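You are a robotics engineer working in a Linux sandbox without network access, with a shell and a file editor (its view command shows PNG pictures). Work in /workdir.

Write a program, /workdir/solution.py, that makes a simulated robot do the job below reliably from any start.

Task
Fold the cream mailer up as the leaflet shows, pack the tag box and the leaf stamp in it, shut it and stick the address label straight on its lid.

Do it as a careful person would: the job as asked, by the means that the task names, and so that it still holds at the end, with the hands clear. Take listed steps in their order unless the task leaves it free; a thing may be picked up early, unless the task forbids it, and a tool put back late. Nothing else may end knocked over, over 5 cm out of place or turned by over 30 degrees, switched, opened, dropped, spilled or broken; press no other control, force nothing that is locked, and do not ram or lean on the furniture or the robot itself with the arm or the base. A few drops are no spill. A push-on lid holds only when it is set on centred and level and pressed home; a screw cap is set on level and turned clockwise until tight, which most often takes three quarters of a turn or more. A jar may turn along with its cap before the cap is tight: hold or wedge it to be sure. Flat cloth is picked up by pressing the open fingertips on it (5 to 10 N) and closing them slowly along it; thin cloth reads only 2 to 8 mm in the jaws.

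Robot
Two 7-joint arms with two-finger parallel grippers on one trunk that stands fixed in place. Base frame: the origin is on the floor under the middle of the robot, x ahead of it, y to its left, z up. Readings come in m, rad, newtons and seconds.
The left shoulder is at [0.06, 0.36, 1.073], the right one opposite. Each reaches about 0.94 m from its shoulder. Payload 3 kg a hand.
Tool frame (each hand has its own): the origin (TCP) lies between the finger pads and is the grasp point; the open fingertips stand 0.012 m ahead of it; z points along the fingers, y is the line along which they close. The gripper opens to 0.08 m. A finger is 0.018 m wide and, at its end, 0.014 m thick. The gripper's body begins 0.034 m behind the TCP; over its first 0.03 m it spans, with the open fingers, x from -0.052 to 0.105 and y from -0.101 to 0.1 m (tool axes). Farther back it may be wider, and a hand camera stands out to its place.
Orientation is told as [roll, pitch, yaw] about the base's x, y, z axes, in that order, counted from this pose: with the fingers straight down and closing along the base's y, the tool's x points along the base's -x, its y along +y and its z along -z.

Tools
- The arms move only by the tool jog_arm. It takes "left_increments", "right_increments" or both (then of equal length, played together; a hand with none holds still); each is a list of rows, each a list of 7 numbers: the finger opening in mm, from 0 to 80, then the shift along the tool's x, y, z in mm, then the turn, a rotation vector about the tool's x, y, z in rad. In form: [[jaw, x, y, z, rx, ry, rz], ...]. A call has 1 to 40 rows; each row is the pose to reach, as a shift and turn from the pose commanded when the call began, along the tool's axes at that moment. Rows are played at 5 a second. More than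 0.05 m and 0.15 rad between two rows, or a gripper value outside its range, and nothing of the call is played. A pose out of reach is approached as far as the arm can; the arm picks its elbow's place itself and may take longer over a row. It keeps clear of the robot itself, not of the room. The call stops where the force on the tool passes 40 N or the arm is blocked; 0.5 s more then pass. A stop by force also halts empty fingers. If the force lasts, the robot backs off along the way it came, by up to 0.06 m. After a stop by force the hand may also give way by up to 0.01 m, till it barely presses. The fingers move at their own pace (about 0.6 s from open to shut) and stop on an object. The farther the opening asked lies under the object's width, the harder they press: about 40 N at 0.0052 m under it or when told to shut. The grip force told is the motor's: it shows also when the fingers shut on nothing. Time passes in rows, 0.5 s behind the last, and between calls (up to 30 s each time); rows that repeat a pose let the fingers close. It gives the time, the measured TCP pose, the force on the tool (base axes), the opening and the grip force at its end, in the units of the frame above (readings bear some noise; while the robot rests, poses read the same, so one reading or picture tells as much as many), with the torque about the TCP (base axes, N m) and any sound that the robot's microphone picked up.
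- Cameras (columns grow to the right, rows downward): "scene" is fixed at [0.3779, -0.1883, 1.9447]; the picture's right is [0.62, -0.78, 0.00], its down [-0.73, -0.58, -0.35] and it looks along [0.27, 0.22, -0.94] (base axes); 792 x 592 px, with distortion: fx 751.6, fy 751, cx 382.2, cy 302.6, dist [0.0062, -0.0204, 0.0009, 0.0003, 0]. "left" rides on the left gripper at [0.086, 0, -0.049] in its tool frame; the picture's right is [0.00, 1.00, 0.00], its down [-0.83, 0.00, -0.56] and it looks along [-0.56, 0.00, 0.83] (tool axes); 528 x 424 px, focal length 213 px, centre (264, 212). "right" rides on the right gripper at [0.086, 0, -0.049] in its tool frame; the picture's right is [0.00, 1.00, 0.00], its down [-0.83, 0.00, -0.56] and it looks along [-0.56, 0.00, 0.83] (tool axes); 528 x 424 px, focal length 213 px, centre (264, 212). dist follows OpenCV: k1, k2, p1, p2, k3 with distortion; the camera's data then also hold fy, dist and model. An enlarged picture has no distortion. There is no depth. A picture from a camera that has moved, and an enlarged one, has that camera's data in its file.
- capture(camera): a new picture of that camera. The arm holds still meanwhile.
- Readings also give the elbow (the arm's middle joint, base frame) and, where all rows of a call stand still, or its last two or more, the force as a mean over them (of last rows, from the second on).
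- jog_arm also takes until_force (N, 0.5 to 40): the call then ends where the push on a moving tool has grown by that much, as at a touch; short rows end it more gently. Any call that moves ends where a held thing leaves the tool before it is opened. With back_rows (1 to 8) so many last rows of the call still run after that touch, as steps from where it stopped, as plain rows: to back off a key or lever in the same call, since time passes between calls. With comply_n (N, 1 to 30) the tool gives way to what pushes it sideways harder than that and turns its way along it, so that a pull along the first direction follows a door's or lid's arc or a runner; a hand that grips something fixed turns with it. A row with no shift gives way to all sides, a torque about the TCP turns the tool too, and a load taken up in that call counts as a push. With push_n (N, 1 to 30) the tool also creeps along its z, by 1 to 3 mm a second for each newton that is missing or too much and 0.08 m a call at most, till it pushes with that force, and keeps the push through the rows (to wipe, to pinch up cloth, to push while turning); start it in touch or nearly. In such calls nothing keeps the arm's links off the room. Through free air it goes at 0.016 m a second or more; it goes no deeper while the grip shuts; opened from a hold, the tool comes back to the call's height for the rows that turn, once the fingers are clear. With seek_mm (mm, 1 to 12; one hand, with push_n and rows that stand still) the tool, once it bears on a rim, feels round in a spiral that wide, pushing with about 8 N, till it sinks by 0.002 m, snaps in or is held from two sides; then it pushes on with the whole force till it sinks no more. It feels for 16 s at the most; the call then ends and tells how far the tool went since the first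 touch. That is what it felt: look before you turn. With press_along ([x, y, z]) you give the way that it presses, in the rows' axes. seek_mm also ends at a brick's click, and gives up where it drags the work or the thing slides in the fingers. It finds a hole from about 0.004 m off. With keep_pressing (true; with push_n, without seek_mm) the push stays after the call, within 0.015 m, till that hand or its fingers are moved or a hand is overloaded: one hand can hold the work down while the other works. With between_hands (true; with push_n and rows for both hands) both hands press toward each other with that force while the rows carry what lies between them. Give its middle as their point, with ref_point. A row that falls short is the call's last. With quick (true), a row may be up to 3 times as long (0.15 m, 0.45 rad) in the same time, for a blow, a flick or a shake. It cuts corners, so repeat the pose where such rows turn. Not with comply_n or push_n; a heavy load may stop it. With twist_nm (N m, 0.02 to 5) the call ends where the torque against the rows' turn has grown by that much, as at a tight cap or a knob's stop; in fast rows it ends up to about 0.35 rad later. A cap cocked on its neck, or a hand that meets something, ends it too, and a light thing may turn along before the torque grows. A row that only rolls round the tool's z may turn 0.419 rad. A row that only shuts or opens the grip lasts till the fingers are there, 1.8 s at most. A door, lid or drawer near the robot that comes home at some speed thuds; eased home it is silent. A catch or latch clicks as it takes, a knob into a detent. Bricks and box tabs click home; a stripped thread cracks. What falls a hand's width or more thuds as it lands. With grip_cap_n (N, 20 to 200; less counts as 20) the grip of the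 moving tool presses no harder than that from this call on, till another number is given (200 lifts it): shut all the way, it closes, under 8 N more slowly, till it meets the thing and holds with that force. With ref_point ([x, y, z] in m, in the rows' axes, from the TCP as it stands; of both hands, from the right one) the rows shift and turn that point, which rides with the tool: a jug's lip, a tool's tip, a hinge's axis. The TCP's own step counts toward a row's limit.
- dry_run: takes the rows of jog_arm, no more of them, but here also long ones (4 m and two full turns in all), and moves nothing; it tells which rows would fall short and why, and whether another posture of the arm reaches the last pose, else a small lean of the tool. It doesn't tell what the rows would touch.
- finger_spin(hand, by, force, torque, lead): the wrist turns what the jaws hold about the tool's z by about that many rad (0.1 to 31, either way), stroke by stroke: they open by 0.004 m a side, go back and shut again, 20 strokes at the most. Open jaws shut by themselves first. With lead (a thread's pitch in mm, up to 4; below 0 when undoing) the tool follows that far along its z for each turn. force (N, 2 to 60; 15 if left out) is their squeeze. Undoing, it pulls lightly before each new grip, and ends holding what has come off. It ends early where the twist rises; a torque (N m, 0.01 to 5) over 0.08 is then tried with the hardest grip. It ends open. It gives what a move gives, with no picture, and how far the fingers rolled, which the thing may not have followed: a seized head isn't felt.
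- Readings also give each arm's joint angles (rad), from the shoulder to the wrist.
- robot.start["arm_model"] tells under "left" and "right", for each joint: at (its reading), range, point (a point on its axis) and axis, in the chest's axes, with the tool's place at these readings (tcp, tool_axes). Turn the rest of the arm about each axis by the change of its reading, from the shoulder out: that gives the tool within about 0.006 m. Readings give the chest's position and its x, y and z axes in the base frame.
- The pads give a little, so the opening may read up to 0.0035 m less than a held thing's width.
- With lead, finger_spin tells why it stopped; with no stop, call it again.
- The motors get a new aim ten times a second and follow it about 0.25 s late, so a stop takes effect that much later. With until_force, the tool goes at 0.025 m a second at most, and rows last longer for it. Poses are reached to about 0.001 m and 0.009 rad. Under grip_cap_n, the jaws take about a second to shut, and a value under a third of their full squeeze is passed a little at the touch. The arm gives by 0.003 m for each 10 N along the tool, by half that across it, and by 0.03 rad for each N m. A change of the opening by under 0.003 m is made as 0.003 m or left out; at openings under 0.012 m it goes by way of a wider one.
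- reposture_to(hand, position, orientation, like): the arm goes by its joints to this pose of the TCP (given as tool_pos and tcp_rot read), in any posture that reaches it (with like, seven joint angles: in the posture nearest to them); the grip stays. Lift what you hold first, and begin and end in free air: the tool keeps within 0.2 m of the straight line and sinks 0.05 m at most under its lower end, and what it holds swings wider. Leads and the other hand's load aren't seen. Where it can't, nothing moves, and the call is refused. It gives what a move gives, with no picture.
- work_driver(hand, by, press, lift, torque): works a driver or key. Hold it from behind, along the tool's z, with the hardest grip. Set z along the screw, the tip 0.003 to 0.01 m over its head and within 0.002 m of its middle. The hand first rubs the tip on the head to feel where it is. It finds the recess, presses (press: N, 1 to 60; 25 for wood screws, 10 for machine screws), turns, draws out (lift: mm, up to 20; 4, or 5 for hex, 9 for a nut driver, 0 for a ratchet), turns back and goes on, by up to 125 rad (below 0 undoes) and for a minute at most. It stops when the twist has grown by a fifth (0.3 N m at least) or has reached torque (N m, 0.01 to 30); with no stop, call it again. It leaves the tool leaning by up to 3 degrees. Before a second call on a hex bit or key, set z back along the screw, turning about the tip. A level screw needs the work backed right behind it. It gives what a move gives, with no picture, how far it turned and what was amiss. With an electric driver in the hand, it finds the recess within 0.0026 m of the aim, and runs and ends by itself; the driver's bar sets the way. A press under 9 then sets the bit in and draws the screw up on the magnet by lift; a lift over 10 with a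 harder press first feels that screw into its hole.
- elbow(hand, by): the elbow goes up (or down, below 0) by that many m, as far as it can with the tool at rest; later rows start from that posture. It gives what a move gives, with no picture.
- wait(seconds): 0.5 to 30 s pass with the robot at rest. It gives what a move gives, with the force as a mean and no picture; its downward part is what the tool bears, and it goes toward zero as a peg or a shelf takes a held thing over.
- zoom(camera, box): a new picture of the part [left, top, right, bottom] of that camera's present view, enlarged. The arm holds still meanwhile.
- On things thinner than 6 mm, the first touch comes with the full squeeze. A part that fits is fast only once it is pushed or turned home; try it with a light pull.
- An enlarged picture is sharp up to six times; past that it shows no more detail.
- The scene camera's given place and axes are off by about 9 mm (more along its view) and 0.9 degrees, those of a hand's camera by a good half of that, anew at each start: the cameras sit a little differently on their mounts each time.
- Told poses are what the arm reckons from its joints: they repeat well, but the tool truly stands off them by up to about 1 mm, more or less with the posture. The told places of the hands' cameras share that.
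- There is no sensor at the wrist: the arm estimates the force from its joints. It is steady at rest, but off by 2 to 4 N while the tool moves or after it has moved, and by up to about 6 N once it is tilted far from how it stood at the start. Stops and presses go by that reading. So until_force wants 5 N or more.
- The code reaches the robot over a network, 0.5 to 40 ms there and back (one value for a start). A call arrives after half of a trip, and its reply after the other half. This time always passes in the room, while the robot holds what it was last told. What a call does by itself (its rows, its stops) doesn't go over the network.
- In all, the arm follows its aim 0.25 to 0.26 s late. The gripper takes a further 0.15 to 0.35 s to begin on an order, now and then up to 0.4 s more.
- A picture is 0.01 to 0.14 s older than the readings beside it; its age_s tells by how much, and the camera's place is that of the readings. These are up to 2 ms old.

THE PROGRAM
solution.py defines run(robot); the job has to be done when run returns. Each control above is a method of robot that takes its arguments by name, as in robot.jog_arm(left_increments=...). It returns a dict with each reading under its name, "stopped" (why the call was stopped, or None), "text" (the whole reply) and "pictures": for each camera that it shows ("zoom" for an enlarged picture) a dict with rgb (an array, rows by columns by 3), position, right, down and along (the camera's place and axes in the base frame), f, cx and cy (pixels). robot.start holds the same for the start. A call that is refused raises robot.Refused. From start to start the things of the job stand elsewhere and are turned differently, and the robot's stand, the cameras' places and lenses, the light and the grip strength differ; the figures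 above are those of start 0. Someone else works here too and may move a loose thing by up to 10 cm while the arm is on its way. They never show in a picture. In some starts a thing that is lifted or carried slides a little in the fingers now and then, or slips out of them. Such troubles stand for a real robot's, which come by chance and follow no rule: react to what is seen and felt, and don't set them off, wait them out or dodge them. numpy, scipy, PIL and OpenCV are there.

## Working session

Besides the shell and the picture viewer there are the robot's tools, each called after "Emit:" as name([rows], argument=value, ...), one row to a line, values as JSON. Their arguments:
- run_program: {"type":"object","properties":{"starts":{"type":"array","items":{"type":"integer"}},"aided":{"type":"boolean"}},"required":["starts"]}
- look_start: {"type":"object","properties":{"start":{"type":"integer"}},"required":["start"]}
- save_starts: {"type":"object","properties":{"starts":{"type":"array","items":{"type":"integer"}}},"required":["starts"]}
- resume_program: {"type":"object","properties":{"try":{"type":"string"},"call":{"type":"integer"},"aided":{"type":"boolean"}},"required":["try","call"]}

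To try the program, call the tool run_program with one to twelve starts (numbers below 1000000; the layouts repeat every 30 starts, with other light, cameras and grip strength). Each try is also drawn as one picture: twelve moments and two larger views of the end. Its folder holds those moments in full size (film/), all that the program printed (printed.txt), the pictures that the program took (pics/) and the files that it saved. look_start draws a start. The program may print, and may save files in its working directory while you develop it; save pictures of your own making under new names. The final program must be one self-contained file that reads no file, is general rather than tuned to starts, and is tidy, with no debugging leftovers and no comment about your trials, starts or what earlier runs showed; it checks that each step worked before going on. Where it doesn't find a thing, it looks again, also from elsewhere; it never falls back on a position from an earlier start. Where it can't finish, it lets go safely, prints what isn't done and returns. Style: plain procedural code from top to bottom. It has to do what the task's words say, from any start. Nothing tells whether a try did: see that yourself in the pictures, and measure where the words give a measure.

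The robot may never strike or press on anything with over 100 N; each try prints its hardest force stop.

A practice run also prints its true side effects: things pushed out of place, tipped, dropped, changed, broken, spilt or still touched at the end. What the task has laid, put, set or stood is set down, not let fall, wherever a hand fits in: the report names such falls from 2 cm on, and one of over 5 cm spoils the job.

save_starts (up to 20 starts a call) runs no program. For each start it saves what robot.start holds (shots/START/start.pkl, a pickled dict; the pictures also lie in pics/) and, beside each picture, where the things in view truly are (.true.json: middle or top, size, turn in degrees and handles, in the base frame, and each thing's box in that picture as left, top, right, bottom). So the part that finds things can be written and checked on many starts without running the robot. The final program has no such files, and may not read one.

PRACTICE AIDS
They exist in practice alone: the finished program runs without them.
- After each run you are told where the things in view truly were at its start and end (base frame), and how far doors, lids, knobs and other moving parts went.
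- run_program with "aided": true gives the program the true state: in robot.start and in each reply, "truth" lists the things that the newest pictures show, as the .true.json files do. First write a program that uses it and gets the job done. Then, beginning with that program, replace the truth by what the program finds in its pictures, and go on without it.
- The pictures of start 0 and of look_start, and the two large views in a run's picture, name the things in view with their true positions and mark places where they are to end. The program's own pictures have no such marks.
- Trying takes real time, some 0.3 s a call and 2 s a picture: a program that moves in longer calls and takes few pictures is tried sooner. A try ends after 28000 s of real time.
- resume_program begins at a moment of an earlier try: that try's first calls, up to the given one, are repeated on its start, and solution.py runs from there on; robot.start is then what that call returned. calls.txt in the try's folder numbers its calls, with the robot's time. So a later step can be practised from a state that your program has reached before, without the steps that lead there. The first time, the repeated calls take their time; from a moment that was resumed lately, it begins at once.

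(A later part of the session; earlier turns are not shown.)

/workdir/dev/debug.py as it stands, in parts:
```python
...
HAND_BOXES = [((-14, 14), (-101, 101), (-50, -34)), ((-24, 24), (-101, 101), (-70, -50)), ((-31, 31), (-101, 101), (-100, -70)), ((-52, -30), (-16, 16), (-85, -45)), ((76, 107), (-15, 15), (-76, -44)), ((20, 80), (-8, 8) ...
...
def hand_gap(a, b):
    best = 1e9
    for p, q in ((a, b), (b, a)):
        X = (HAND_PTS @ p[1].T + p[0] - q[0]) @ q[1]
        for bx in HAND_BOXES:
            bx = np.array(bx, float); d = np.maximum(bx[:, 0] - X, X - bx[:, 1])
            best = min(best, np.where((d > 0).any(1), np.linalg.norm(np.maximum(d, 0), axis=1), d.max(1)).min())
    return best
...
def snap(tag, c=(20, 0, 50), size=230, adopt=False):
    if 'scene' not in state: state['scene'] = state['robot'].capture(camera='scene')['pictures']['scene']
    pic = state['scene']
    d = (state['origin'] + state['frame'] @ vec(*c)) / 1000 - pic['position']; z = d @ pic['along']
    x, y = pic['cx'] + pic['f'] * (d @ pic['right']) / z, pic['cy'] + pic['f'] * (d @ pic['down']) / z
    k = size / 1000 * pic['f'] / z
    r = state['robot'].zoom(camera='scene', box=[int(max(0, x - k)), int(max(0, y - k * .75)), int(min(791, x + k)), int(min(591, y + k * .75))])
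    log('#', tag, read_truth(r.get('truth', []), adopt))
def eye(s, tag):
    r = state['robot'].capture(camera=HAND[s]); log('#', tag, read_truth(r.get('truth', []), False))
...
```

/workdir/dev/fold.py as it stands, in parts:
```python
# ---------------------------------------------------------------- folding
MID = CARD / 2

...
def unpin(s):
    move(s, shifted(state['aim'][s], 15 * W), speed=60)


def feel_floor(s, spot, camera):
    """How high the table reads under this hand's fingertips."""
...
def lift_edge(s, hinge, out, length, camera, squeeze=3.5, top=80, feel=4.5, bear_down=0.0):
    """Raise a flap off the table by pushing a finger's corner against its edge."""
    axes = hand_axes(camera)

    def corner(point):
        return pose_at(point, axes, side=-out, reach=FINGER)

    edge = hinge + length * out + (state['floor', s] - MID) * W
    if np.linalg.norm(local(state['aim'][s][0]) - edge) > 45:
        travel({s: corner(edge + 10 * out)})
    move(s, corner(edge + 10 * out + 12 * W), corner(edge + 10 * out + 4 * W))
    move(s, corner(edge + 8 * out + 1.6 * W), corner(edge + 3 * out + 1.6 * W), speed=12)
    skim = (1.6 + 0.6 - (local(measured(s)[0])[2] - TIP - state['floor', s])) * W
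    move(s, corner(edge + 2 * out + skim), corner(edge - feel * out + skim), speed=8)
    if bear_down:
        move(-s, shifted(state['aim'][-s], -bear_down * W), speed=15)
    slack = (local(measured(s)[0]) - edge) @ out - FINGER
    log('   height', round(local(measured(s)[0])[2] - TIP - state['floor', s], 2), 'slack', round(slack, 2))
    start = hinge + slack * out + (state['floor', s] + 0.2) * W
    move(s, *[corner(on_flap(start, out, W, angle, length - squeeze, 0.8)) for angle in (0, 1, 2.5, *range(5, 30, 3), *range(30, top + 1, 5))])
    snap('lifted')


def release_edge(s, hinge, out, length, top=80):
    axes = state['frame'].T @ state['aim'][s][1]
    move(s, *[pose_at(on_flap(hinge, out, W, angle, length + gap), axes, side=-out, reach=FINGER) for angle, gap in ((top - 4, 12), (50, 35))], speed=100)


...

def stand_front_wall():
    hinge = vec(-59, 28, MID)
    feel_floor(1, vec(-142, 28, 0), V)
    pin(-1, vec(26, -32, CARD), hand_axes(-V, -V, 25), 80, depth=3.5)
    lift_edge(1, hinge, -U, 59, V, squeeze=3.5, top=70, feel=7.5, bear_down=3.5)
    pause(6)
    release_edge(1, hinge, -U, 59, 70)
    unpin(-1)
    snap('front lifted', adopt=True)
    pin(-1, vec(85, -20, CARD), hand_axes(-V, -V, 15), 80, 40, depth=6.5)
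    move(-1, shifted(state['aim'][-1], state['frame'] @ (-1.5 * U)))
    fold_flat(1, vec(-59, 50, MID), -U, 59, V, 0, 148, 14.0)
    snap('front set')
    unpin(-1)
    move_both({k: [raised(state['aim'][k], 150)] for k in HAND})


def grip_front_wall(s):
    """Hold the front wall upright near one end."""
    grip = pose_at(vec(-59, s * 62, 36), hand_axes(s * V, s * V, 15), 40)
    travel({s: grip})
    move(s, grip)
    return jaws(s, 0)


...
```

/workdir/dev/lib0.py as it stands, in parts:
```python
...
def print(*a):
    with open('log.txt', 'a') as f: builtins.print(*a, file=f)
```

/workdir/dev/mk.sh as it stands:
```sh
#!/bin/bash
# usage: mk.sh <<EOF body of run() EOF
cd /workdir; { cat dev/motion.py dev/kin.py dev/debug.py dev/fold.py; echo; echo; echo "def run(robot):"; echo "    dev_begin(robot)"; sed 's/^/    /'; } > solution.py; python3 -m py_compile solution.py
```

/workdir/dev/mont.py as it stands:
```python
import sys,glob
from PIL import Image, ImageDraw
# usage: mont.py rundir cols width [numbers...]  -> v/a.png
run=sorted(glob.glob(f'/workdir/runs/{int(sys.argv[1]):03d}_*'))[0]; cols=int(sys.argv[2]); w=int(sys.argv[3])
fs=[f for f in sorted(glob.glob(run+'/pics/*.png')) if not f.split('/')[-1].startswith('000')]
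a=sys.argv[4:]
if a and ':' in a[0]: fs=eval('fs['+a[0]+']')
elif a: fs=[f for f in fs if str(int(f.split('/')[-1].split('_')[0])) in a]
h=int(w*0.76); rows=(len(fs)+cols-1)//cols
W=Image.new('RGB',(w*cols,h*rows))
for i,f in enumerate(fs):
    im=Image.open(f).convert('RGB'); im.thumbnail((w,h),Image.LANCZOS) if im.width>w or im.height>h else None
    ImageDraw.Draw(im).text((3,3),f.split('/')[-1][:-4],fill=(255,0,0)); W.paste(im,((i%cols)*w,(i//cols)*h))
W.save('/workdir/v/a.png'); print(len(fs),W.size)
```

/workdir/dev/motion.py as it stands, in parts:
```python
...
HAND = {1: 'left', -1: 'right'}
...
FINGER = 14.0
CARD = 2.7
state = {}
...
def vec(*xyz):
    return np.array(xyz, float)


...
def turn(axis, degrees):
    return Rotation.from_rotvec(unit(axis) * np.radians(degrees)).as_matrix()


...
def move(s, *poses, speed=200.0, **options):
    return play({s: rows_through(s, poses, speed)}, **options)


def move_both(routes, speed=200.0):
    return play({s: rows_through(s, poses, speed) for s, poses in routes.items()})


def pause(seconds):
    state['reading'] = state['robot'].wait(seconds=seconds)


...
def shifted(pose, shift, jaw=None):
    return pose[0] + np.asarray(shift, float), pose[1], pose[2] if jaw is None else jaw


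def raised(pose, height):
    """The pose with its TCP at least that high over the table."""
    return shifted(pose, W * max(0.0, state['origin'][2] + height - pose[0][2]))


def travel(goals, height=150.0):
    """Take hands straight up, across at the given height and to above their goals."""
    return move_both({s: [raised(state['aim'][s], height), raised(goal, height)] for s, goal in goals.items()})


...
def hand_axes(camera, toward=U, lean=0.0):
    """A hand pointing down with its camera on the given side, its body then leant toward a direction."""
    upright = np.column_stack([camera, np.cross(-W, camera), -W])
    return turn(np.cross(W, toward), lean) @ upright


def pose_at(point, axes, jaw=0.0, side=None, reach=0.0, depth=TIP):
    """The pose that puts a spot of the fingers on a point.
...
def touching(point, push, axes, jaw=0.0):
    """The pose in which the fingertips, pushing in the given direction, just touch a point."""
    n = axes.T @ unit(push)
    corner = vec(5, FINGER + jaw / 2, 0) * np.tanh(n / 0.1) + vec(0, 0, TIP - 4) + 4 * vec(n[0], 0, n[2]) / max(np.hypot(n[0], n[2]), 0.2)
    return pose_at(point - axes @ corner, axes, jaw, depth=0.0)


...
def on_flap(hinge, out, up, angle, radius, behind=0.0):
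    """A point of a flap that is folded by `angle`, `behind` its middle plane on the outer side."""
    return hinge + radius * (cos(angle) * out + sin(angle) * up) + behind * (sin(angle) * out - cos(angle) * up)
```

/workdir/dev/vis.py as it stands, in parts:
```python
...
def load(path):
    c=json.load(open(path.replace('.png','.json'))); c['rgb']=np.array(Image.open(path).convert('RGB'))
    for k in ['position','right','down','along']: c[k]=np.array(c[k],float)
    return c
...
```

```bash
cd /workdir; cat runs/035*/log.txt | cut -c1-170 | sed 's/Lbe.*//'
```

```text
# begin d[0. 0.] dyaw 0.0 z0 tilt 0 
  t126 L[-141   24  149]
  t128 L[-141   23   15]
  t128 L[-141   23   14]
  t130 L[-141   24   13] e[ 0.8 -0.5  2.1] F[-1  0  8]
  t131 L[-141   23   16]
== a1
  t136 R[  8 -21 150]
  t138 R[  8 -21  25] F[3 3 1]
  t139 R[  8 -21  17] e[-0.1 -0.   5.2] F[-3 -1 15]
  t140 L[-141   23   16] (rF[-3 -1 14])
  t142 L[-134   23   14] (rF[-2 -1 14])
  t144 L[-128   24   13] e[-2.1 -0.2 -0.3] F[-7  1  2] (rF[ 1  1 13])
   height 0.1 slack -4.37
  t145 L[-125   24   22] e[-1.8  0.1 -2.1] F[-5  2 -4] (rF[ 3  1 12]) GAP11
# lifted d[5. 0.] dyaw -0.6 z0 tilt 0 F=9 
  t146 L[-141   23   27] e[ 1.3 -0.9 -0.1] (rF[ 3  1 12])
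  t147 R[  7 -21  27]
# after d[3. 0.] dyaw -0.6 z0 tilt 0 
== a1
  t148 R[  7 -22  59]
  t150 R[  7 -21  25]
  t151 R[  7 -21  18] e[-0.4 -0.3  5.7] F[ 0 -1 12]
  t152 L[-142   23   16] (rF[ 0 -1 12])
  t154 L[-134   23   14] (rF[ 0 -1 12])
  t156 L[-128   24   12] e[-2.   0.1 -0.8] F[-8  1  2] (rF[ 2 -1 11])
   height -0.1 slack -4.5
  t157 L[-125   24   22] e[-1.6  0.4 -1.6] F[-6  2 -4] (rF[ 4 -1 11]) GAP11
# lifted d[ 5.  -0.9] dyaw -0.9 z0 tilt 0 F=10 
  t158 L[-141   23   27] e[ 1.4 -0.7 -0.3] (rF[ 4 -1 11])
  t159 R[  6 -21  27] e[-1.3 -0.3 -0.3]
# after d[3. 0.] dyaw -1.2 z0 tilt 0 
== a2
  t160 R[12  3 60] j80.0
  t161 R[12  2 50] j80.0
  t163 R[12  2 42] e[-0.9 -0.2  5.3] F[-1  0 13] j79.4
  t164 L[-141   23   16] (rF[-1 -1 13]) GAP13
  t165 L[-134   23   14] (rF[-1  0 13]) GAP6
  t167 L[-127   24   13] F[-8  1  2] (rF[ 3 -2 11]) GAP3
   height 0.0 slack -5.41
  t169 L[-124   24   22] e[-1.9  0.3 -2.3] F[-6  0 -3] (rF[ 4 -2 11]) GAP3
# lifted d[ 5.  -0.8] dyaw -0.9 z0 tilt 0 F=9 
  t170 L[-141   23   27] e[ 1.3 -0.6 -0.2] (rF[ 4 -2 11]) GAP14
  t171 R[12  2 51] j80.0 GAP13
# after d[ 3.  -0.9] dyaw -1.2 z1 tilt 0 
== a2
  t172 R[11  2 60] e[-1.6 -0.5 -0.1] j80.0
  t172 R[11  2 50] e[-1.4 -0.6 -0.1] F[4 2 2] j80.0
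  t174 R[11  2 42] e[-1.5 -0.5  5.5] F[ 0  1 15] j79.4
  t175 L[-141   23   17] (rF[ 0  2 15]) GAP13
  t176 L[-135   24   14] (rF[ 1  2 15]) GAP6
  t178 L[-127   24   13] e[-1.8 -0.4 -0.6] F[-7  2  2] (rF[ 4  2 14]) GAP3
   height 0.3 slack -4.7
  t180 L[-124   25   22] e[-1.4  0.7 -1.9] F[-5  2 -3] (rF[ 5  2 14]) GAP3
# lifted d[5.  0.3] dyaw -0.9 z0 tilt 0 F=9 
  t181 L[-141   24   27] (rF[ 6  2 14]) GAP14
  t182 R[11  2 51] e[-1.5 -0.1 -0.3] F[3 3 1] j80.0 GAP13
# after d[3.  0.2] dyaw -1.2 z0 tilt 0 
== a3
  t185 R[ -9 -29  60] j30.1 GAP12
  t186 R[ -9 -29  32] e[-1.3 -0.3  0.7] F[1 3 3] j30.1
  t187 R[ -8 -29  24] e[-0.8 -0.2  5.9] F[-1  0 15] j29.1
  t188 L[-141   24   16] (rF[-1  0 15])
  t190 L[-134   24   14] (rF[-1  0 15]) GAP13
  t192 L[-127   24   13] e[-1.8  0.  -0.4] F[-8  1  2] (rF[ 2  1 14]) GAP10
   height 0.8 slack -4.66
  t193 L[-125   24   22] e[-1.6  0.2 -1.5] F[-6  1 -3] (rF[ 4  1 14]) GAP9
# lifted d[5.  0.4] dyaw -0.6 z0 tilt 0 F=9 
  t194 L[-141   24   27] (rF[ 3  1 14])
  t195 R[ -9 -29  32] j30.1
# after d[3.  0.2] dyaw -0.9 z0 tilt 0 
== a3
  t196 R[ -9 -29  60] e[-1.2 -0.3 -0.1] j30.1 GAP12
  t197 R[ -9 -29  31] e[-1.5 -0.3 -0.3] j30.1
  t198 R[ -8 -29  24] e[-0.3 -0.6  5.9] F[-1  1 12] j29.1
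  t199 L[-141   23   16] e[ 1.2 -0.8 -0.2] (rF[-1  1 12])
  t201 L[-134   24   14] (rF[-1  1 12]) GAP13
  t203 L[-127   24   13] e[-1.6  0.1 -0.5] F[-7  1  1] (rF[ 3  2 11]) GAP10
   height 0.2 slack -4.89
  t205 L[-125   24   22] e[-2.2  0.1 -1.8] F[-5  2 -3] (rF[ 3  1 12]) GAP9
# lifted d[ 4.1 -0.6] dyaw -0.9 z0 tilt 0 F=9 
  t206 L[-142   24   27] (rF[ 3  1 12])
  t207 R[ -9 -29  32] e[-1.3 -0.5 -1. ] j30.1
# after d[ 3.1 -0.7] dyaw -0.6 z0 tilt 0 
```

```bash
cd /workdir
python3 - <<'E'
import json,glob
seen={}
for f in sorted(glob.glob('shots/2/pics/*.true.json'))+sorted(glob.glob('runs/024_start2/pics/*.true.json'))[:3]:
    for t in json.load(open(f))['things']:
        seen.setdefault(t['name'],t)
for n,t in seen.items():
    if 'mailer' in n or 'label' in n or 'goal' in n: print(n[6:],{k:v for k,v in t.items() if k not in('name','box','boxes')})
E
cat dev/vis.py
```

```text
mailer {'centre': [0.508, 0.133, 0.741], 'size': [0.186, 0.118, 0.003], 'yaw': -90.0, 'tilt': 0, 'foot_top_z': [0.74, 0.743]}
mailer inside {'top': [0.512, 0.133, 0.743], 'size': [0.142, 0.091], 'yaw': -90.0}
s label {'centre': [0.58, -0.279, 0.824], 'size': [0.084, 0.066, 0.0], 'yaw': -85.0, 'tilt': 0, 'foot_top_z': [0.824, 0.825]}
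feeder {'centre': [0.63, -0.275, 0.786], 'size': [0.12, 0.118, 0.075], 'yaw': -85.0, 'tilt': 0, 'foot_top_z': [0.749, 0.824]}
mailer right outer wall {'centre': [0.508, 0.01, 0.741], 'moves': 'turns', 'axis': [-1.0, 0.0, 0.0], 'pivot': [0.508, 0.039, 0.741], 'now': -0.0, 'shut_open': [90.0, 0.0]}
mailer back wall {'centre': [0.597, 0.132, 0.741], 'moves': 'turns', 'axis': [0.0, -1.0, 0.0], 'pivot': [0.567, 0.133, 0.741], 'now': -0.0, 'shut_open': [90.0, 0.0]}
mailer front wall {'centre': [0.42, 0.133, 0.741], 'moves': 'turns', 'axis': [0.0, 1.0, 0.0], 'pivot': [0.449, 0.133, 0.741], 'now': 0.0, 'shut_open': [90.0, 0.0]}
mailer right wall top {'centre': [0.508, -0.023, 0.741], 'moves': 'turns', 'axis': [-1.0, 0.0, 0.0], 'pivot': [0.508, -0.02, 0.741], 'now': 0.0, 'shut_open': [90.0, 0.0]}
mailer right back ear {'centre': [0.595, 0.016, 0.741], 'handles': [[0.591, -0.004, 0.741]], 'moves': 'turns', 'axis': [-1.0, 0.0, 0.0], 'pivot': [0.597, 0.043, 0.741], 'now': 0.0, 'shut_open': [90.0, 0.0]}
mailer right front ear {'centre': [0.421, 0.017, 0.741], 'handles': [[0.425, -0.004, 0.741]], 'moves': 'turns', 'axis': [-1.0, 0.0, 0.0], 'pivot': [0.419, 0.043, 0.741], 'now': -0.0, 'shut_open': [90.0, 0.0]}
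mailer right inner wall {'centre': [0.508, -0.055, 0.741], 'handles': [[0.508, -0.077, 0.741]], 'moves': 'turns', 'axis': [-1.0, 0.0, 0.0], 'pivot': [0.508, -0.026, 0.741], 'now': 0.0, 'shut_open': [90.0, 0.0]}
mailer left outer wall {'centre': [0.509, 0.256, 0.741], 'moves': 'turns', 'axis': [1.0, 0.0, 0.0], 'pivot': [0.508, 0.226, 0.741], 'now': -0.0, 'shut_open': [90.0, 0.0]}
mailer lid {'centre': [0.684, 0.132, 0.741], 'moves': 'turns', 'axis': [0.0, -1.0, 0.0], 'pivot': [0.626, 0.132, 0.741], 'now': -0.0, 'shut_open': [90.0, 0.0]}
import json, numpy as np, cv2
from PIL import Image
def load(path):
    c=json.load(open(path.replace('.png','.json'))); c['rgb']=np.array(Image.open(path).convert('RGB'))
    for k in ['position','right','down','along']: c[k]=np.array(c[k],float)
    return c
def proj(c,P):
    d=np.asarray(P)-c['position']; z=d@c['along']; x=d@c['right']/z; y=d@c['down']/z
    if 'dist' in c:
        k1,k2,p1,p2,k3=c['dist']; r=x*x+y*y; s=1+k1*r+k2*r*r+k3*r**3
        x,y=x*s+2*p1*x*y+p2*(r+2*x*x), y*s+p1*(r+2*y*y)+2*p2*x*y
    return np.stack([c['cx']+c['f']*x,c['cy']+c.get('fy',c['f'])*y],-1)
def ortho(c,org,yaw,ur,vr,res):
    # picture: u up, v left
    u=np.arange(ur[1],ur[0],-res); v=np.arange(vr[1],vr[0],-res)
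    U,V=np.meshgrid(u,v,indexing='ij'); cs,sn=np.cos(yaw),np.sin(yaw)
    P=np.stack([org[0]+U*cs-V*sn,org[1]+U*sn+V*cs,org[2]+0*U],-1)
    m=proj(c,P).astype(np.float32)
    return cv2.remap(c['rgb'],m[...,0],m[...,1],cv2.INTER_CUBIC)
```

```bash
cd /workdir; cat > dev/model.py <<'E'


# ---------------------------------------------------------------- the mailer's panels
# Each panel: its parent, a point of its crease, the way it points when flat, and its outline (u, v).
MID = CARD / 2


def mirrored(half):
    return half + [(u, -v) for u, v in reversed(half)]


PANELS = {
    'base': (None, None, None, mirrored([(-59, 93), (59, 93)])),
    'front': ('base', (-59, 0), -U, mirrored([(-108, 0), (-111, 7), (-118, 10), (-118, 90), (-59, 90)])),
    'back': ('base', (59, 0), U, mirrored([(59, 90), (118, 90)])),
    'lid': ('back', (118, 0), U, mirrored([(118, 82.6), (233, 82.6)])),
    'tuck': ('lid', (233, 0), U, mirrored([(233, 77.6), (268, 77.6), (280.7, 72.3), (286, 59.6)])),
}
for s in HAND:
    EAR = [(62, 90), (116.5, 90), (114.5, 121), (101, 146), (66, 146)]
    WING = [(120.5, 82.6), (226, 82.6), (224, 112), (209, 132.4), (169, 132.4), (147, 121), (131, 104)]
    PANELS['front ear', s] = 'front', (0, s * 90), s * V, [(-u, s * v) for u, v in EAR]
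    PANELS['back ear', s] = 'back', (0, s * 90), s * V, [(u, s * v) for u, v in EAR]
    PANELS['wing', s] = 'lid', (0, s * 82.6), s * V, [(u, s * v) for u, v in WING]
    PANELS['outer', s] = 'base', (0, s * 93), s * V, [(-60.6, s * 93), (-60.6, s * 152), (60.6, s * 152), (60.6, s * 93)]
    PANELS['top', s] = ('outer', s), (0, s * 152), s * V, [(-56, s * 152), (-56, s * 159), (56, s * 159), (56, s * 152)]
    PANELS['inner', s] = ('top', s), (0, s * 159), s * V, [(-56, s * 159), (-53.5, s * 217), (53.5, s * 217), (56, s * 159)]


def folded(name, points, angles):
    """Where points of the flat blank that belong to a panel lie once the creases are turned."""
    points = np.asarray(points, float)
    parent, crease, out, _ = PANELS[name]
    if parent is None:
        return points
    pivot = vec(*crease, MID)
    return folded(parent, (points - pivot) @ turn(np.cross(out, W), angles.get(name, 0.0)).T + pivot, angles)


def outline(name, angles, height=MID):
    return folded(name, [(u, v, height) for u, v in PANELS[name][3]], angles)
E
sed -i 's/^MID = CARD \/ 2$//' dev/fold.py
sed -i 's#dev/motion.py dev/kin.py#dev/motion.py dev/model.py dev/kin.py#' dev/mk.sh
cat > dev/off.py <<'E'
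# offline geometry helpers: exec(open('dev/off.py').read())
import cv2
for f in ('motion','model','kin','debug','fold'): exec(open(f'/workdir/dev/{f}.py').read())
state['origin']=vec(0,0,0); state['frame']=np.eye(3)
def hand_parts(jaw):
    j=jaw/2; B={'body':HAND_BOXES[:3],'box':HAND_BOXES[3:4],'cam':HAND_BOXES[4:6],'wrist':HAND_BOXES[6:7]}
    for k,n in ((1,'+'),(-1,'-')):
        yy=lambda a,b:tuple(sorted((k*(j+a),k*(j+b))))
        B['tip'+n]=[((-9,9),yy(0,14),(-6.5,8)),((-7.5,7.5),yy(0,14),(8,11)),((-5,5),yy(0,14),(11,12))]
        B['fing'+n]=[((-10,10),yy(3,17),(-12,-6.5)),((-10,10),yy(5,21),(-18,-12)),((-10.5,10.5),yy(5,26),(-34,-18))]
    return B
def panel_points(name,angles):
    P=np.array(PANELS[name][3],float); lo,hi=P.min(0),P.max(0)
    g=np.array(np.meshgrid(np.arange(lo[0],hi[0],4),np.arange(lo[1],hi[1],4))).reshape(2,-1).T
    g=[p for p in g if cv2.pointPolygonTest(P.astype(np.float32),tuple(map(float,p)),False)>0]
    e=np.vstack([a+(b-a)*np.linspace(0,1,int(np.linalg.norm(b-a)/1.5)+2)[:,None] for a,b in zip(P,np.roll(P,-1,0))])
    return np.column_stack([np.vstack([np.array(g).reshape(-1,2),e]),np.full(len(g)+len(e),MID)])
_PP={n:panel_points(n,{}) for n in PANELS}
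def box_d(X,bx):
    bx=np.array(bx,float); d=np.maximum(bx[:,0]-X,X-bx[:,1]); return np.where((d>0).any(1),np.linalg.norm(np.maximum(d,0),axis=1),d.max(1)).min()
def clear(pose,angles,lim=8,skip=()):
    out=[]
    parts=hand_parts(pose[2])
    for n in PANELS:
        if n in skip: continue
        X=(folded(n,_PP[n],angles)-pose[0])@pose[1]
        for k,bs in parts.items():
            d=min(box_d(X,b) for b in bs)-MID
            if d<lim: out.append(f"{k}~{n if isinstance(n,str) else n[0]+'LR'[n[1]<0]}:{d:.0f}")
    for k,bs in parts.items():
        z=min(((np.array(b)[:,0]+_G*np.diff(np.array(b))[:,0])@pose[1].T+pose[0])[:,2].min() for b in bs)
        if z<lim and not k.startswith('tip'): out.append(f'{k}~table:{z:.0f}')
    return ' '.join(out)
def draw(scenes,path='/workdir/v/a.png',scale=1.0,size=(400,330)):
    # scenes: list of (angles, [poses]); three views each
    views=[(-V,W,vec(0,0,110)),(U,W,vec(30,0,110)),(-V,U,vec(30,0,0))]
    img=np.full((size[1]*len(scenes),size[0]*3,3),255,np.uint8)
    for r,(angles,poses) in enumerate(scenes):
        for c,(a,b,o) in enumerate(views):
            t=np.full((size[1],size[0],3),255,np.uint8)
            px=lambda P:np.round(np.column_stack([(P-o)@a*scale+size[0]/2,size[1]/2-(P-o)@b*scale])).astype(np.int32)
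            for n in PANELS: cv2.polylines(t,[px(outline(n,angles))],True,(0,110,160),1,cv2.LINE_AA)
            for pose,col in zip(poses,((200,0,0),(0,0,200))):
                for bs in hand_parts(pose[2]).values():
                    for bx in bs:
                        C=np.array(np.meshgrid(*bx)).reshape(3,-1).T@pose[1].T+pose[0]
                        cv2.polylines(t,[cv2.convexHull(px(C))],True,col,1,cv2.LINE_AA)
            t[-1]=t[:,-1]=0; img[r*size[1]:(r+1)*size[1],c*size[0]:(c+1)*size[0]]=t
    cv2.imwrite(path,img)
def lean2(cam, s, side, back): return turn(V, back) @ hand_axes(cam, s*V, side)
E
python3 - <<'E'
exec(open('dev/off.py').read())
base={('back ear',1):90,('back ear',-1):90,('inner',1):40,('inner',-1):40}
hinge=vec(-59,24,MID)
for pt,back in (((10,-30),12),((10,-40),20),((14,-35),25)):
  h=touching(vec(*pt,CARD),-W,lean2(U,-1,20,back))
  print(pt,back,clear(h,{**base,'front':140}))
  P=[(a,pose_at(on_flap(hinge,-U,W,a,57),hand_axes(V),side=U,reach=FINGER)) for a in (0,20,40,55,65)]
  edge = on_flap(hinge, -U, W, 55, 59, MID)
  P+=[(55,touching(edge - 9 * W, U, hand_axes(turn(W, y) @ V))) for y in (0,20,45,90)]
  P+=[(a,touching(on_flap(hinge, -U, W, a, 46, MID), -on_flap(0, -U, W, a, 0, 1), hand_axes(-U, -U, (a - 90) / 3))) for a in (95,120,148)]
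  print([ (a,round(hand_gap(p,h))) for a,p in P])
  P=[(a,touching(on_flap(hinge+20*V, -U, W, a, 46, MID), -on_flap(0, -U, W, a, 0, 1), hand_axes(-U, -U, (a - 90) / 2.5))) for a in (95,120,148)]
  print([ (a,round(hand_gap(p,h)),clear(p,{**base,'front':a})) for a,p in P])
draw([({**base,'front':148},[P[-1][1],h])],scale=1.0,size=(500,400))
E
```

```text
(10, -30) 12 tip+~base:0 tip-~base:5 body~front earR:4
[(0, 16), (20, 14), (40, 6), (55, 0), (65, -7), (55, 2), (55, 2), (55, 25), (55, 38), (95, 10), (120, 0), (148, -6)]
[(95, 12, 'tip+~front:0 fing+~front:2 tip-~front:0 fing-~front:2'), (120, 5, 'tip+~front:1 tip-~front:1'), (148, -2, 'tip+~front:0 tip-~front:0')]
(10, -40) 20 tip+~base:1 tip-~base:5
[(0, 25), (20, 31), (40, 25), (55, 14), (65, 7), (55, 16), (55, 18), (55, 41), (55, 49), (95, 26), (120, 15), (148, 1)]
[(95, 27, 'tip+~front:0 fing+~front:2 tip-~front:0 fing-~front:2'), (120, 18, 'tip+~front:1 tip-~front:1'), (148, 4, 'tip+~front:0 tip-~front:0')]
(14, -35) 25 tip+~base:1 tip-~base:5 cam~back:8 cam~lid:5 body~back earR:-2 cam~table:7
[(0, 25), (20, 29), (40, 30), (55, 26), (65, 19), (55, 27), (55, 31), (55, 50), (55, 52), (95, 37), (120, 25), (148, 11)]
[(95, 37, 'tip+~front:0 fing+~front:2 tip-~front:0 fing-~front:2'), (120, 26, 'tip+~front:1 tip-~front:1'), (148, 14, 'tip+~front:0 tip-~front:0')]
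```

View /workdir/v/a.png

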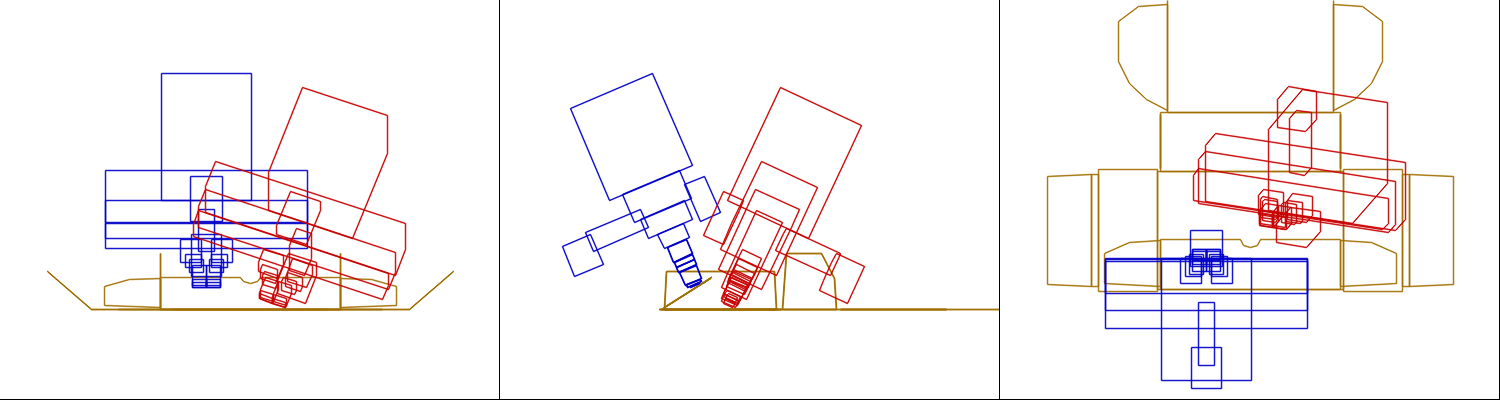

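```bash
cd /workdir; python3 - <<'E'
p='dev/fold.py'; t=open(p).read()
a=t.index("def stand_front_wall"); b=t.index("def grip_front_wall")
t=t[:a]+'''def press(s, point, axes, jaw=0.0, depth=9.0, height=150):
    """Hold the blank down with one fingertip."""
    target = touching(point, -W, axes, jaw)
    travel({s: target}, height)
    move(s, shifted(target, 12 * W), shifted(target, 4 * W))
    move(s, shifted(target, -depth * W), speed=15)


def stand_front_wall():
    hinge = vec(-59, 24, MID)
    travel({-1: pose_at(vec(10, -200, 0), hand_axes(-V))})
    feel_floor(1, vec(-142, 24, 0), V)
    press(-1, vec(9, -40, CARD), turn(V, 20) @ hand_axes(U, -V, 20))
    lift_edge(1, hinge, -U, 59, V, squeeze=3.5, top=55, feel=6.5)
    hinge = hinge + 3 * U
    edge = on_flap(hinge, -U, W, 55, 59, MID)
    move(1, *[touching(edge - 9 * W + yaw / 5 * V, U, hand_axes(turn(W, yaw) @ V)) for yaw in range(0, 91, 10)], speed=40)
    snap('turned')
    hinge = hinge + 18 * V
    path = [touching(on_flap(hinge, -U, W, a, 59, MID) - 9 * W, U, hand_axes(-U, -U, (a - 55) / 4)) for a in (65, 75, 85)]
    path += [touching(on_flap(hinge, -U, W, a, 43, MID), -on_flap(0, -U, W, a, 0, 1), hand_axes(-U, -U, (a - 55) / 3.1)) for a in np.linspace(100, 148, 7)]
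    move(1, *path, speed=40)
    snap('flat')
    pause(14)
    move(1, *path[-2:1:-1], shifted(path[2], state['frame'] @ vec(-25, 0, 25)), speed=80)
    snap('front set')
    unpin(-1)
    move_both({k: [raised(state['aim'][k], 150)] for k in HAND})


'''+t[b:]
t=t.replace("for angle in (0, 1, 2.5, *range(5, 30, 3), *range(30, top + 1, 5))]","for angle in (0, 1, 2.5, *range(5, 30, 3), *range(30, top + 1, 5))]")
open(p,'w').write(t)
E
dev/mk.sh <<'E'
state['arm_log']=1
stand_front_wall()
snap('F')
E
```

```text
(no output)
```

Emit:
resume_program(try="024_start2", call=64, aided=true)

```text
start 2: the program ran to its end; ended at 176 s after 26 calls; force stops 0; side effects: none; picture: runs/036_start2/film.png
truly, at the start (base frame, m): cream mailer middle [0.508, 0.133, 0.741], turned -90.0 degrees; tag box middle [0.445, -0.241, 0.757], turned 5.0 degrees; cream mailer inside top [0.512, 0.133, 0.743], turned -90.0 degrees; leaf stamp middle [0.454, -0.341, 0.758], turned -81.0 degrees; address label middle [0.58, -0.279, 0.824], turned -85.0 degrees; label feeder middle [0.63, -0.275, 0.786], turned -85.0 degrees; brown project board middle [0.544, -0.283, 0.744], turned -85.0 degrees; cream mailer right outer wall middle [0.508, 0.01, 0.741], turned to -0.0 degrees (shut 90.0, open 0.0); cream mailer back wall middle [0.597, 0.132, 0.741], turned to -0.0 degrees (shut 90.0, open 0.0); cream mailer front wall middle [0.42, 0.133, 0.741], turned to 0.0 degrees (shut 90.0, open 0.0); cream mailer right wall top middle [0.508, -0.023, 0.741], turned to 0.0 degrees (shut 90.0, open 0.0); cream mailer right back ear middle [0.595, 0.016, 0.741], turned to 0.0 degrees (shut 90.0, open 0.0); cream mailer right front ear middle [0.421, 0.017, 0.741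], turned to -0.0 degrees (shut 90.0, open 0.0); cream mailer right inner wall middle [0.508, -0.055, 0.741], turned to 0.0 degrees (shut 90.0, open 0.0); cream mailer left outer wall middle [0.509, 0.256, 0.741], turned to -0.0 degrees (shut 90.0, open 0.0); cream mailer lid middle [0.684, 0.132, 0.741], turned to -0.0 degrees (shut 90.0, open 0.0)
truly, at the end (base frame, m): cream mailer middle [0.513, 0.133, 0.741], turned -92.0 degrees; tag box middle [0.445, -0.241, 0.757], turned 5.0 degrees; cream mailer inside top [0.517, 0.133, 0.743], turned -92.0 degrees; leaf stamp middle [0.454, -0.341, 0.758], turned -81.0 degrees; address label middle [0.58, -0.279, 0.824], turned -85.0 degrees; cream mailer front wall middle [0.427, 0.135, 0.752], turned to 20.7 degrees (shut 90.0, open 0.0); cream mailer left front ear middle [0.431, 0.251, 0.751], turned to 0.0 degrees (shut 90.0, open 0.0); cream mailer right back ear middle [0.598, 0.04, 0.768], turned to 89.9 degrees (shut 90.0, open 0.0); cream mailer back wall middle [0.602, 0.13, 0.742], turned to 0.0 degrees (shut 90.0, open 0.0); cream mailer right outer wall middle [0.51, 0.01, 0.742], turned to 0.1 degrees (shut 90.0, open 0.0); cream mailer right front ear middle [0.425, 0.019, 0.751], turned to 0.0 degrees (shut 90.0, open 0.0); cream mailer left back ear middle [0.603, 0.22, 0.768], turned to 90.5 degrees (shut 90.0, open 0.0); cream mailer right wall top middle [0.509, -0.023, 0.742], turned to 1.1 degrees (shut 90.0, open 0.0); cream mailer right inner wall middle [0.508, -0.048, 0.761], turned to 40.9 degrees (shut 90.0, open 0.0); cream mailer left outer wall middle [0.517, 0.256, 0.742], turned to 0.1 degrees (shut 90.0, open 0.0); cream mailer left wall top middle [0.518, 0.289, 0.742], turned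 to 1.4 degrees (shut 90.0, open 0.0)
truly, parts that move: cream mailer right outer wall turns from 90 (shut) to 0 (open) degrees: -0 at the start, -0 to 0.1 on the way, 0.1 at the end; cream mailer back wall turns from 90 (shut) to 0 (open) degrees: -0 at the start, -0 to -0 on the way, 0 at the end; cream mailer front wall turns from 90 (shut) to 0 (open) degrees: 0 at the start, 0 to 50.1 on the way, 20.7 at the end; cream mailer right wall top turns from 90 (shut) to 0 (open) degrees: 0 at the start, 0 to 1.1 on the way, 1.1 at the end; cream mailer right back ear turns from 90 (shut) to 0 (open) degrees: 0 at the start, 0 to 90 on the way, 89.9 at the end; cream mailer right front ear turns from 90 (shut) to 0 (open) degrees: -0 at the start, -0 to -0 on the way, 0 at the end; cream mailer right inner wall turns from 90 (shut) to 0 (open) degrees: 0 at the start, 0 to 41.2 on the way, 40.9 at the end; cream mailer left outer wall turns from 90 (shut) to 0 (open) degrees: -0 at the start, -0 to 0.1 on the way, 0.1 at the end
```

```bash
cd /workdir; cat runs/036*/log.txt | cut -c1-240; python3 dev/mont.py 36 3 500 3:
```

```text
# begin d[0. 0.] dyaw 0.0 z0 tilt 0 Lbe=91 Li=39 Rbe=90 Ri=41
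  t128 R[   9 -200  150] sw1/0.8,0.5,-2.0 sw2/-0.1,0.6,-1.0 arms287(3.9,3.9)
  t130 L[-141   24  150] sw-4/0.2,0.5,-1.1 sw2/-0.1,0.6,-1.0 arms270(3.9,3.9)
  t131 L[-141   23   15] sw2/-0.6,0.1,-0.6 sw2/-0.1,0.6,-1.0 arms271(2.9,3.9)
  t132 L[-141   23   14] sw2/-0.6,0.1,-0.6 sw2/-0.1,0.6,-1.0 arms272(2.9,3.9)
  t134 L[-141   24   13] e[ 0.8 -0.2  2.2] F[-1  1  8] sw2/-0.6,0.1,-0.6 sw2/-0.1,0.6,-1.0 arms272(2.9,3.9)
  t134 L[-141   24   15] sw2/-0.6,0.1,-0.6 sw2/-0.1,0.6,-1.0 arms272(2.9,3.9)
  t138 R[  7 -31 150] e[-1.3  0.2 -0.1] sw2/-0.6,0.1,-0.6 sw20/0.2,0.8,-2.5 arms202(2.9,3.9)
  t139 R[  8 -31  23] sw2/-0.6,0.1,-0.6 sw23/0.1,0.7,-2.6 arms202(3.9,3.9)
  t140 R[  8 -31  18] e[-0.8 -0.1  7.5] F[-2 -1 18] sw2/-0.6,0.1,-0.6 sw23/0.1,0.6,-2.6 arms201(3.9,3.9)
  t141 L[-141   24   16] (rF[-3 -1 18]) sw2/-0.6,0.1,-0.6 sw23/0.1,0.6,-2.6 arms201(3.9,3.9)
  t143 L[-134   24   14] (rF[-2 -1 18]) sw2/-0.5,0.1,-0.6 sw23/0.1,0.6,-2.6 arms195(3.9,3.9)
  t145 L[-128   24   13] e[-2.5 -0.3 -0.2] F[-9  1  2] (rF[ 0  1 16]) sw3/-0.5,0.1,-0.6 sw23/0.1,0.6,-2.6 arms190(3.9,3.9)
   height 0.4 slack -3.97
  t149 L[-104   24   59] e[-2.1 -0.2 -0.4] F[-8  3  2] (rF[ 3  2 15]) sw5/-0.4,0.2,-0.8 sw23/0.1,0.6,-2.6 arms177(3.9,3.9) GAP10
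# lifted d[5. 0.] dyaw -1.2 z0 tilt 0 F=50 Lbe=90 Rbe=90 Ri=41
  t154 L[-100   41   48] (rF[ 3  1 16]) sw0/-0.0,0.2,0.5 sw23/0.1,0.6,-2.6 arms180(3.9,3.9) GAP12
# turned d[5. 0.] dyaw -1.2 z0 tilt 0 F=21 Lbe=90 Rbe=90 Ri=41
  t157 L[-27  41  35] (rF[ 3  1 15]) sw-22/-0.0,-0.5,0.7 sw23/0.1,0.6,-2.6 arms159(3.9,3.9) GAP7
# flat d[5. 0.] dyaw -1.2 z0 tilt 0 F=21 Lbe=90 Li=39 Rbe=90
  t174 L[-97  41  83] (rF[ 3  2 15]) sw-2/-0.2,0.1,0.7 sw23/0.1,0.6,-2.6 arms200(3.9,3.9) GAP13
# front set d[5. 0.] dyaw -1.2 z0 tilt 0 F=21 Lbe=90 Rbe=90 Ri=41
  t175 R[  7 -32  25] e[-1.7 -0.8 -0.8] sw-2/-0.2,0.1,0.7 sw23/0.1,0.7,-2.6 arms196(3.9,3.9)
  t176 L[-97  42 150] R[  6 -31 150] e[-2.5 -0.4 -0.4] sw1/-0.3,0.3,0.7 sw19/0.2,0.8,-2.5 arms183(3.9,3.9)
# F d[3. 0.] dyaw -1.2 z0 tilt 0 F=21 Lbe=90 Rbe=90 Ri=41
5 (1500, 760)
```

```bash
cd /workdir; python3 - <<'E'
p='dev/fold.py'; t=open(p).read()
a=t.index("    hinge = hinge + 3 * U\n"); b=t.index("    snap('front set')")
t=t[:a]+'''    pause(5)
    release_edge(1, hinge, -U, 59, 55)
    snap('released')
    hinge = hinge + 4 * U + 18 * V
    push_over(1, hinge, -U, 59, 148, 14.0)
'''+t[b:]
t=t.replace("for angle, gap in ((top - 4, 12), (50, 35))]","for angle, gap in ((top - 4, 12), (top - 25, 35))]")
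t=t.replace("def stand_front_wall","""def push_over(s, hinge, out, length, angle, hold):
    \"\"\"Scoop up a slightly raised flap with the narrow side of the fingers, push it right over and let the crease set.\"\"\"
    def axes(a):
        return hand_axes(out, out, np.interp(a, (60, 150), (12, 27)))

    def under(a, gap=0.0):
        tip = on_flap(hinge, out, W, a, length - 1, MID) + gap * out + 9 * axes(a)[:, 0] + 13 * axes(a)[:, 2]
        return pose_at(tip + max(0, 6 - tip[2]) * W, axes(a))

    def over(a):
        return touching(on_flap(hinge, out, W, a, 44, MID), -on_flap(0, out, W, a, 0, 1), axes(a))

    move(s, shifted(under(18, 25), 25 * W), under(18, 12))
    move(s, *map(under, range(18, 76, 8)), *map(over, np.linspace(85, angle, 9)), speed=40)
    snap('flat')
    pause(hold)
    move(s, *map(over, (130, 110, 90, 75)), shifted(over(75), state['frame'] @ (20 * out + 30 * W)), speed=80)


def stand_front_wall""")
open(p,'w').write(t)
E
dev/mk.sh <<'E'
stand_front_wall()
snap('F')
E
```

```text
(no output)
```

Emit:
resume_program(try="024_start2", call=64, aided=true)

```text
start 2: the program ran to its end; ended at 185 s after 29 calls; force stops 1, the hardest at 40 N; side effects: none; picture: runs/037_start2/film.png
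truly, at the start (base frame, m): cream mailer middle [0.508, 0.133, 0.741], turned -90.0 degrees; tag box middle [0.445, -0.241, 0.757], turned 5.0 degrees; cream mailer inside top [0.512, 0.133, 0.743], turned -90.0 degrees; leaf stamp middle [0.454, -0.341, 0.758], turned -81.0 degrees; address label middle [0.58, -0.279, 0.824], turned -85.0 degrees; label feeder middle [0.63, -0.275, 0.786], turned -85.0 degrees; brown project board middle [0.544, -0.283, 0.744], turned -85.0 degrees; cream mailer right outer wall middle [0.508, 0.01, 0.741], turned to -0.0 degrees (shut 90.0, open 0.0); cream mailer back wall middle [0.597, 0.132, 0.741], turned to -0.0 degrees (shut 90.0, open 0.0); cream mailer front wall middle [0.42, 0.133, 0.741], turned to 0.0 degrees (shut 90.0, open 0.0); cream mailer right wall top middle [0.508, -0.023, 0.741], turned to 0.0 degrees (shut 90.0, open 0.0); cream mailer right back ear middle [0.595, 0.016, 0.741], turned to 0.0 degrees (shut 90.0, open 0.0); cream mailer right front ear middle [0.421, 0.017, 0.741], turned to -0.0 degrees (shut 90.0, open 0.0); cream mailer right inner wall middle [0.508, -0.055, 0.741], turned to 0.0 degrees (shut 90.0, open 0.0); cream mailer left outer wall middle [0.509, 0.256, 0.741], turned to -0.0 degrees (shut 90.0, open 0.0); cream mailer lid middle [0.684, 0.132, 0.741], turned to -0.0 degrees (shut 90.0, open 0.0)
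truly, at the end (base frame, m): cream mailer middle [0.52, 0.133, 0.742], turned -96.0 degrees; tag box middle [0.445, -0.241, 0.757], turned 5.0 degrees; cream mailer inside top [0.524, 0.133, 0.743], turned -96.0 degrees; leaf stamp middle [0.454, -0.341, 0.758], turned -81.0 degrees; address label middle [0.58, -0.279, 0.824], turned -85.0 degrees; cream mailer front wall middle [0.458, 0.139, 0.77], turned to 82.9 degrees (shut 90.0, open 0.0); cream mailer left front ear middle [0.469, 0.255, 0.769], turned to -0.7 degrees (shut 90.0, open 0.0); cream mailer right back ear middle [0.598, 0.035, 0.768], turned to 89.8 degrees (shut 90.0, open 0.0); cream mailer right front ear middle [0.446, 0.024, 0.769], turned to -0.7 degrees (shut 90.0, open 0.0); cream mailer right outer wall middle [0.508, 0.011, 0.742], turned to 0.2 degrees (shut 90.0, open 0.0); cream mailer back wall middle [0.608, 0.125, 0.742], turned to 0.0 degrees (shut 90.0, open 0.0); cream mailer right wall top middle [0.505, -0.022, 0.742], turned to 1.1 degrees (shut 90.0, open 0.0); cream mailer left back ear middle [0.615, 0.214, 0.768], turned to 90.4 degrees (shut 90.0, open 0.0); cream mailer right inner wall middle [0.503, -0.046, 0.761], turned to 40.7 degrees (shut 90.0, open 0.0); cream mailer left outer wall middle [0.532, 0.256, 0.742], turned to 0.0 degrees (shut 90.0, open 0.0); cream mailer left wall top middle [0.535, 0.289, 0.742], turned to 1.4 degrees (shut 90.0, open 0.0)
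truly, parts that move: cream mailer right outer wall turns from 90 (shut) to 0 (open) degrees: -0 at the start, -0 to 0.4 on the way, 0.2 at the end; cream mailer back wall turns from 90 (shut) to 0 (open) degrees: -0 at the start, -0 to -0 on the way, 0 at the end; cream mailer front wall turns from 90 (shut) to 0 (open) degrees: 0 at the start, 0 to 139.4 on the way, 82.9 at the end; cream mailer right wall top turns from 90 (shut) to 0 (open) degrees: 0 at the start, 0 to 1.1 on the way, 1.1 at the end; cream mailer right back ear turns from 90 (shut) to 0 (open) degrees: 0 at the start, 0 to 90 on the way, 89.8 at the end; cream mailer right front ear turns from 90 (shut) to 0 (open) degrees: -0 at the start, -9.6 to -0 on the way, -0.7 at the end; cream mailer right inner wall turns from 90 (shut) to 0 (open) degrees: 0 at the start, 0 to 41.2 on the way, 40.7 at the end; cream mailer left outer wall turns from 90 (shut) to 0 (open) degrees: -0 at the start, -0 to 0.1 on the way, 0 at the end
```

```bash
cd /workdir; tail -n +12 runs/037*/log.txt | cut -c1-240; python3 dev/mont.py 37 3 500 3:
```

```text
  t143 L[-135   23   14] (rF[-5 -4 19])
  t144 L[-136   23   13] e[-10.5  -1.   -0. ] F[-5 -1 -2] j9.3 stopped in row 4 (left hand): force 40 N
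  t146 R[  8 -31  18] e[-0.3 -0.1  7. ] F[-7 -4 23]
   height 0.3 slack 0.22
  t150 L[-102   25   59] e[ 3.8  0.7 -0.2] (rF[-3 -1 21]) GAP14
# lifted d[4. 1.] dyaw -1.2 z0 tilt 0 F=7 Lbe=90 Rbe=90 Ri=41
  t157 L[-151   25   60] e[ 3.1  0.7 -0.4] (rF[-2  0 20])
# released d[4. 1.] dyaw -1.2 z0 tilt 0 F=7 Lbe=90 Rbe=90 Ri=41
  t160 L[-128   42   17] e[ 3.   0.2 -0.4] (rF[-3 -2 22])
  t166 L[-26  42  37] e[ 1.5 -0.2  1.9] F[-9 -1  7] (rF[ 7 -2 17]) GAP5
# flat d[14.   0.1] dyaw -4.9 z0 tilt 0 F=138 Lbe=90 Lfe=-6 Rbe=90 Rfe=-6 Ri=41
  t182 L[-95  43  78] e[ 3.7  1.  -0.8] (rF[ 6 -1 17])
# front set d[14.   0.1] dyaw -4.9 z0 tilt 0 F=83 Lbe=90 Rbe=90 Ri=41
  t183 R[  8 -31  23] e[ 0.   0.3 -2.3]
  t185 L[-96  43 149] e[ 2.9  1.  -0.6] R[  8 -32 148] e[-0.1 -0.7 -2.4]
# F d[10.   0.1] dyaw -5.2 z1 tilt 0 F=83 Lbe=90 Rbe=90 Ri=41
5 (1500, 760)
```

```bash
cd /workdir; python3 - <<'E'
p='dev/fold.py'; t=open(p).read()
t=t.replace("skim = (1.6 + 0.6 - (","skim = (1.6 + 1.1 - (")
t=t.replace("hinge = hinge + 4 * U + 18 * V","hinge = hinge + 4 * U - 28 * V")
t=t.replace("return touching(on_flap(hinge, out, W, a, 44, MID), -on_flap(0, out, W, a, 0, 1), axes(a))","return touching(on_flap(hinge, out, W, a, np.interp(a, (85, 125, 150), (48, 52, 47)), MID), -on_flap(0, out, W, a, 0, 1), axes(a))")
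t=t.replace("press(-1, vec(9, -40, CARD)","press(-1, vec(12, -40, CARD)")
open(p,'w').write(t)
E
python3 - <<'E'
exec(open('/workdir/dev/off.py').read())
base={('back ear',1):90,('back ear',-1):90,('inner',1):40,('inner',-1):40}
h=touching(vec(12,-40,CARD),-W,lean2(U,-1,20,20)); print(clear(h,base))
for v in (-4,10,24):
  hinge=vec(-55,v,MID); out=-U
  ax=lambda a:hand_axes(out, out, np.interp(a, (60, 150), (12, 27)))
  P=[(a,touching(on_flap(hinge, out, W, a, np.interp(a, (85, 125, 150), (48, 52, 47)), MID), -on_flap(0, out, W, a, 0, 1), ax(a))) for a in (100,125,138,148)]
  print(v,[(a,round(hand_gap(p,shifted(h,4*U)))) for a,p in P])
E
```

```text
tip+~base:0 tip-~base:5 body~back earR:6
-4 [(100, 27), (125, 21), (138, 13), (148, 6)]
10 [(100, 38), (125, 21), (138, 13), (148, 6)]
24 [(100, 41), (125, 21), (138, 13), (148, 6)]
```

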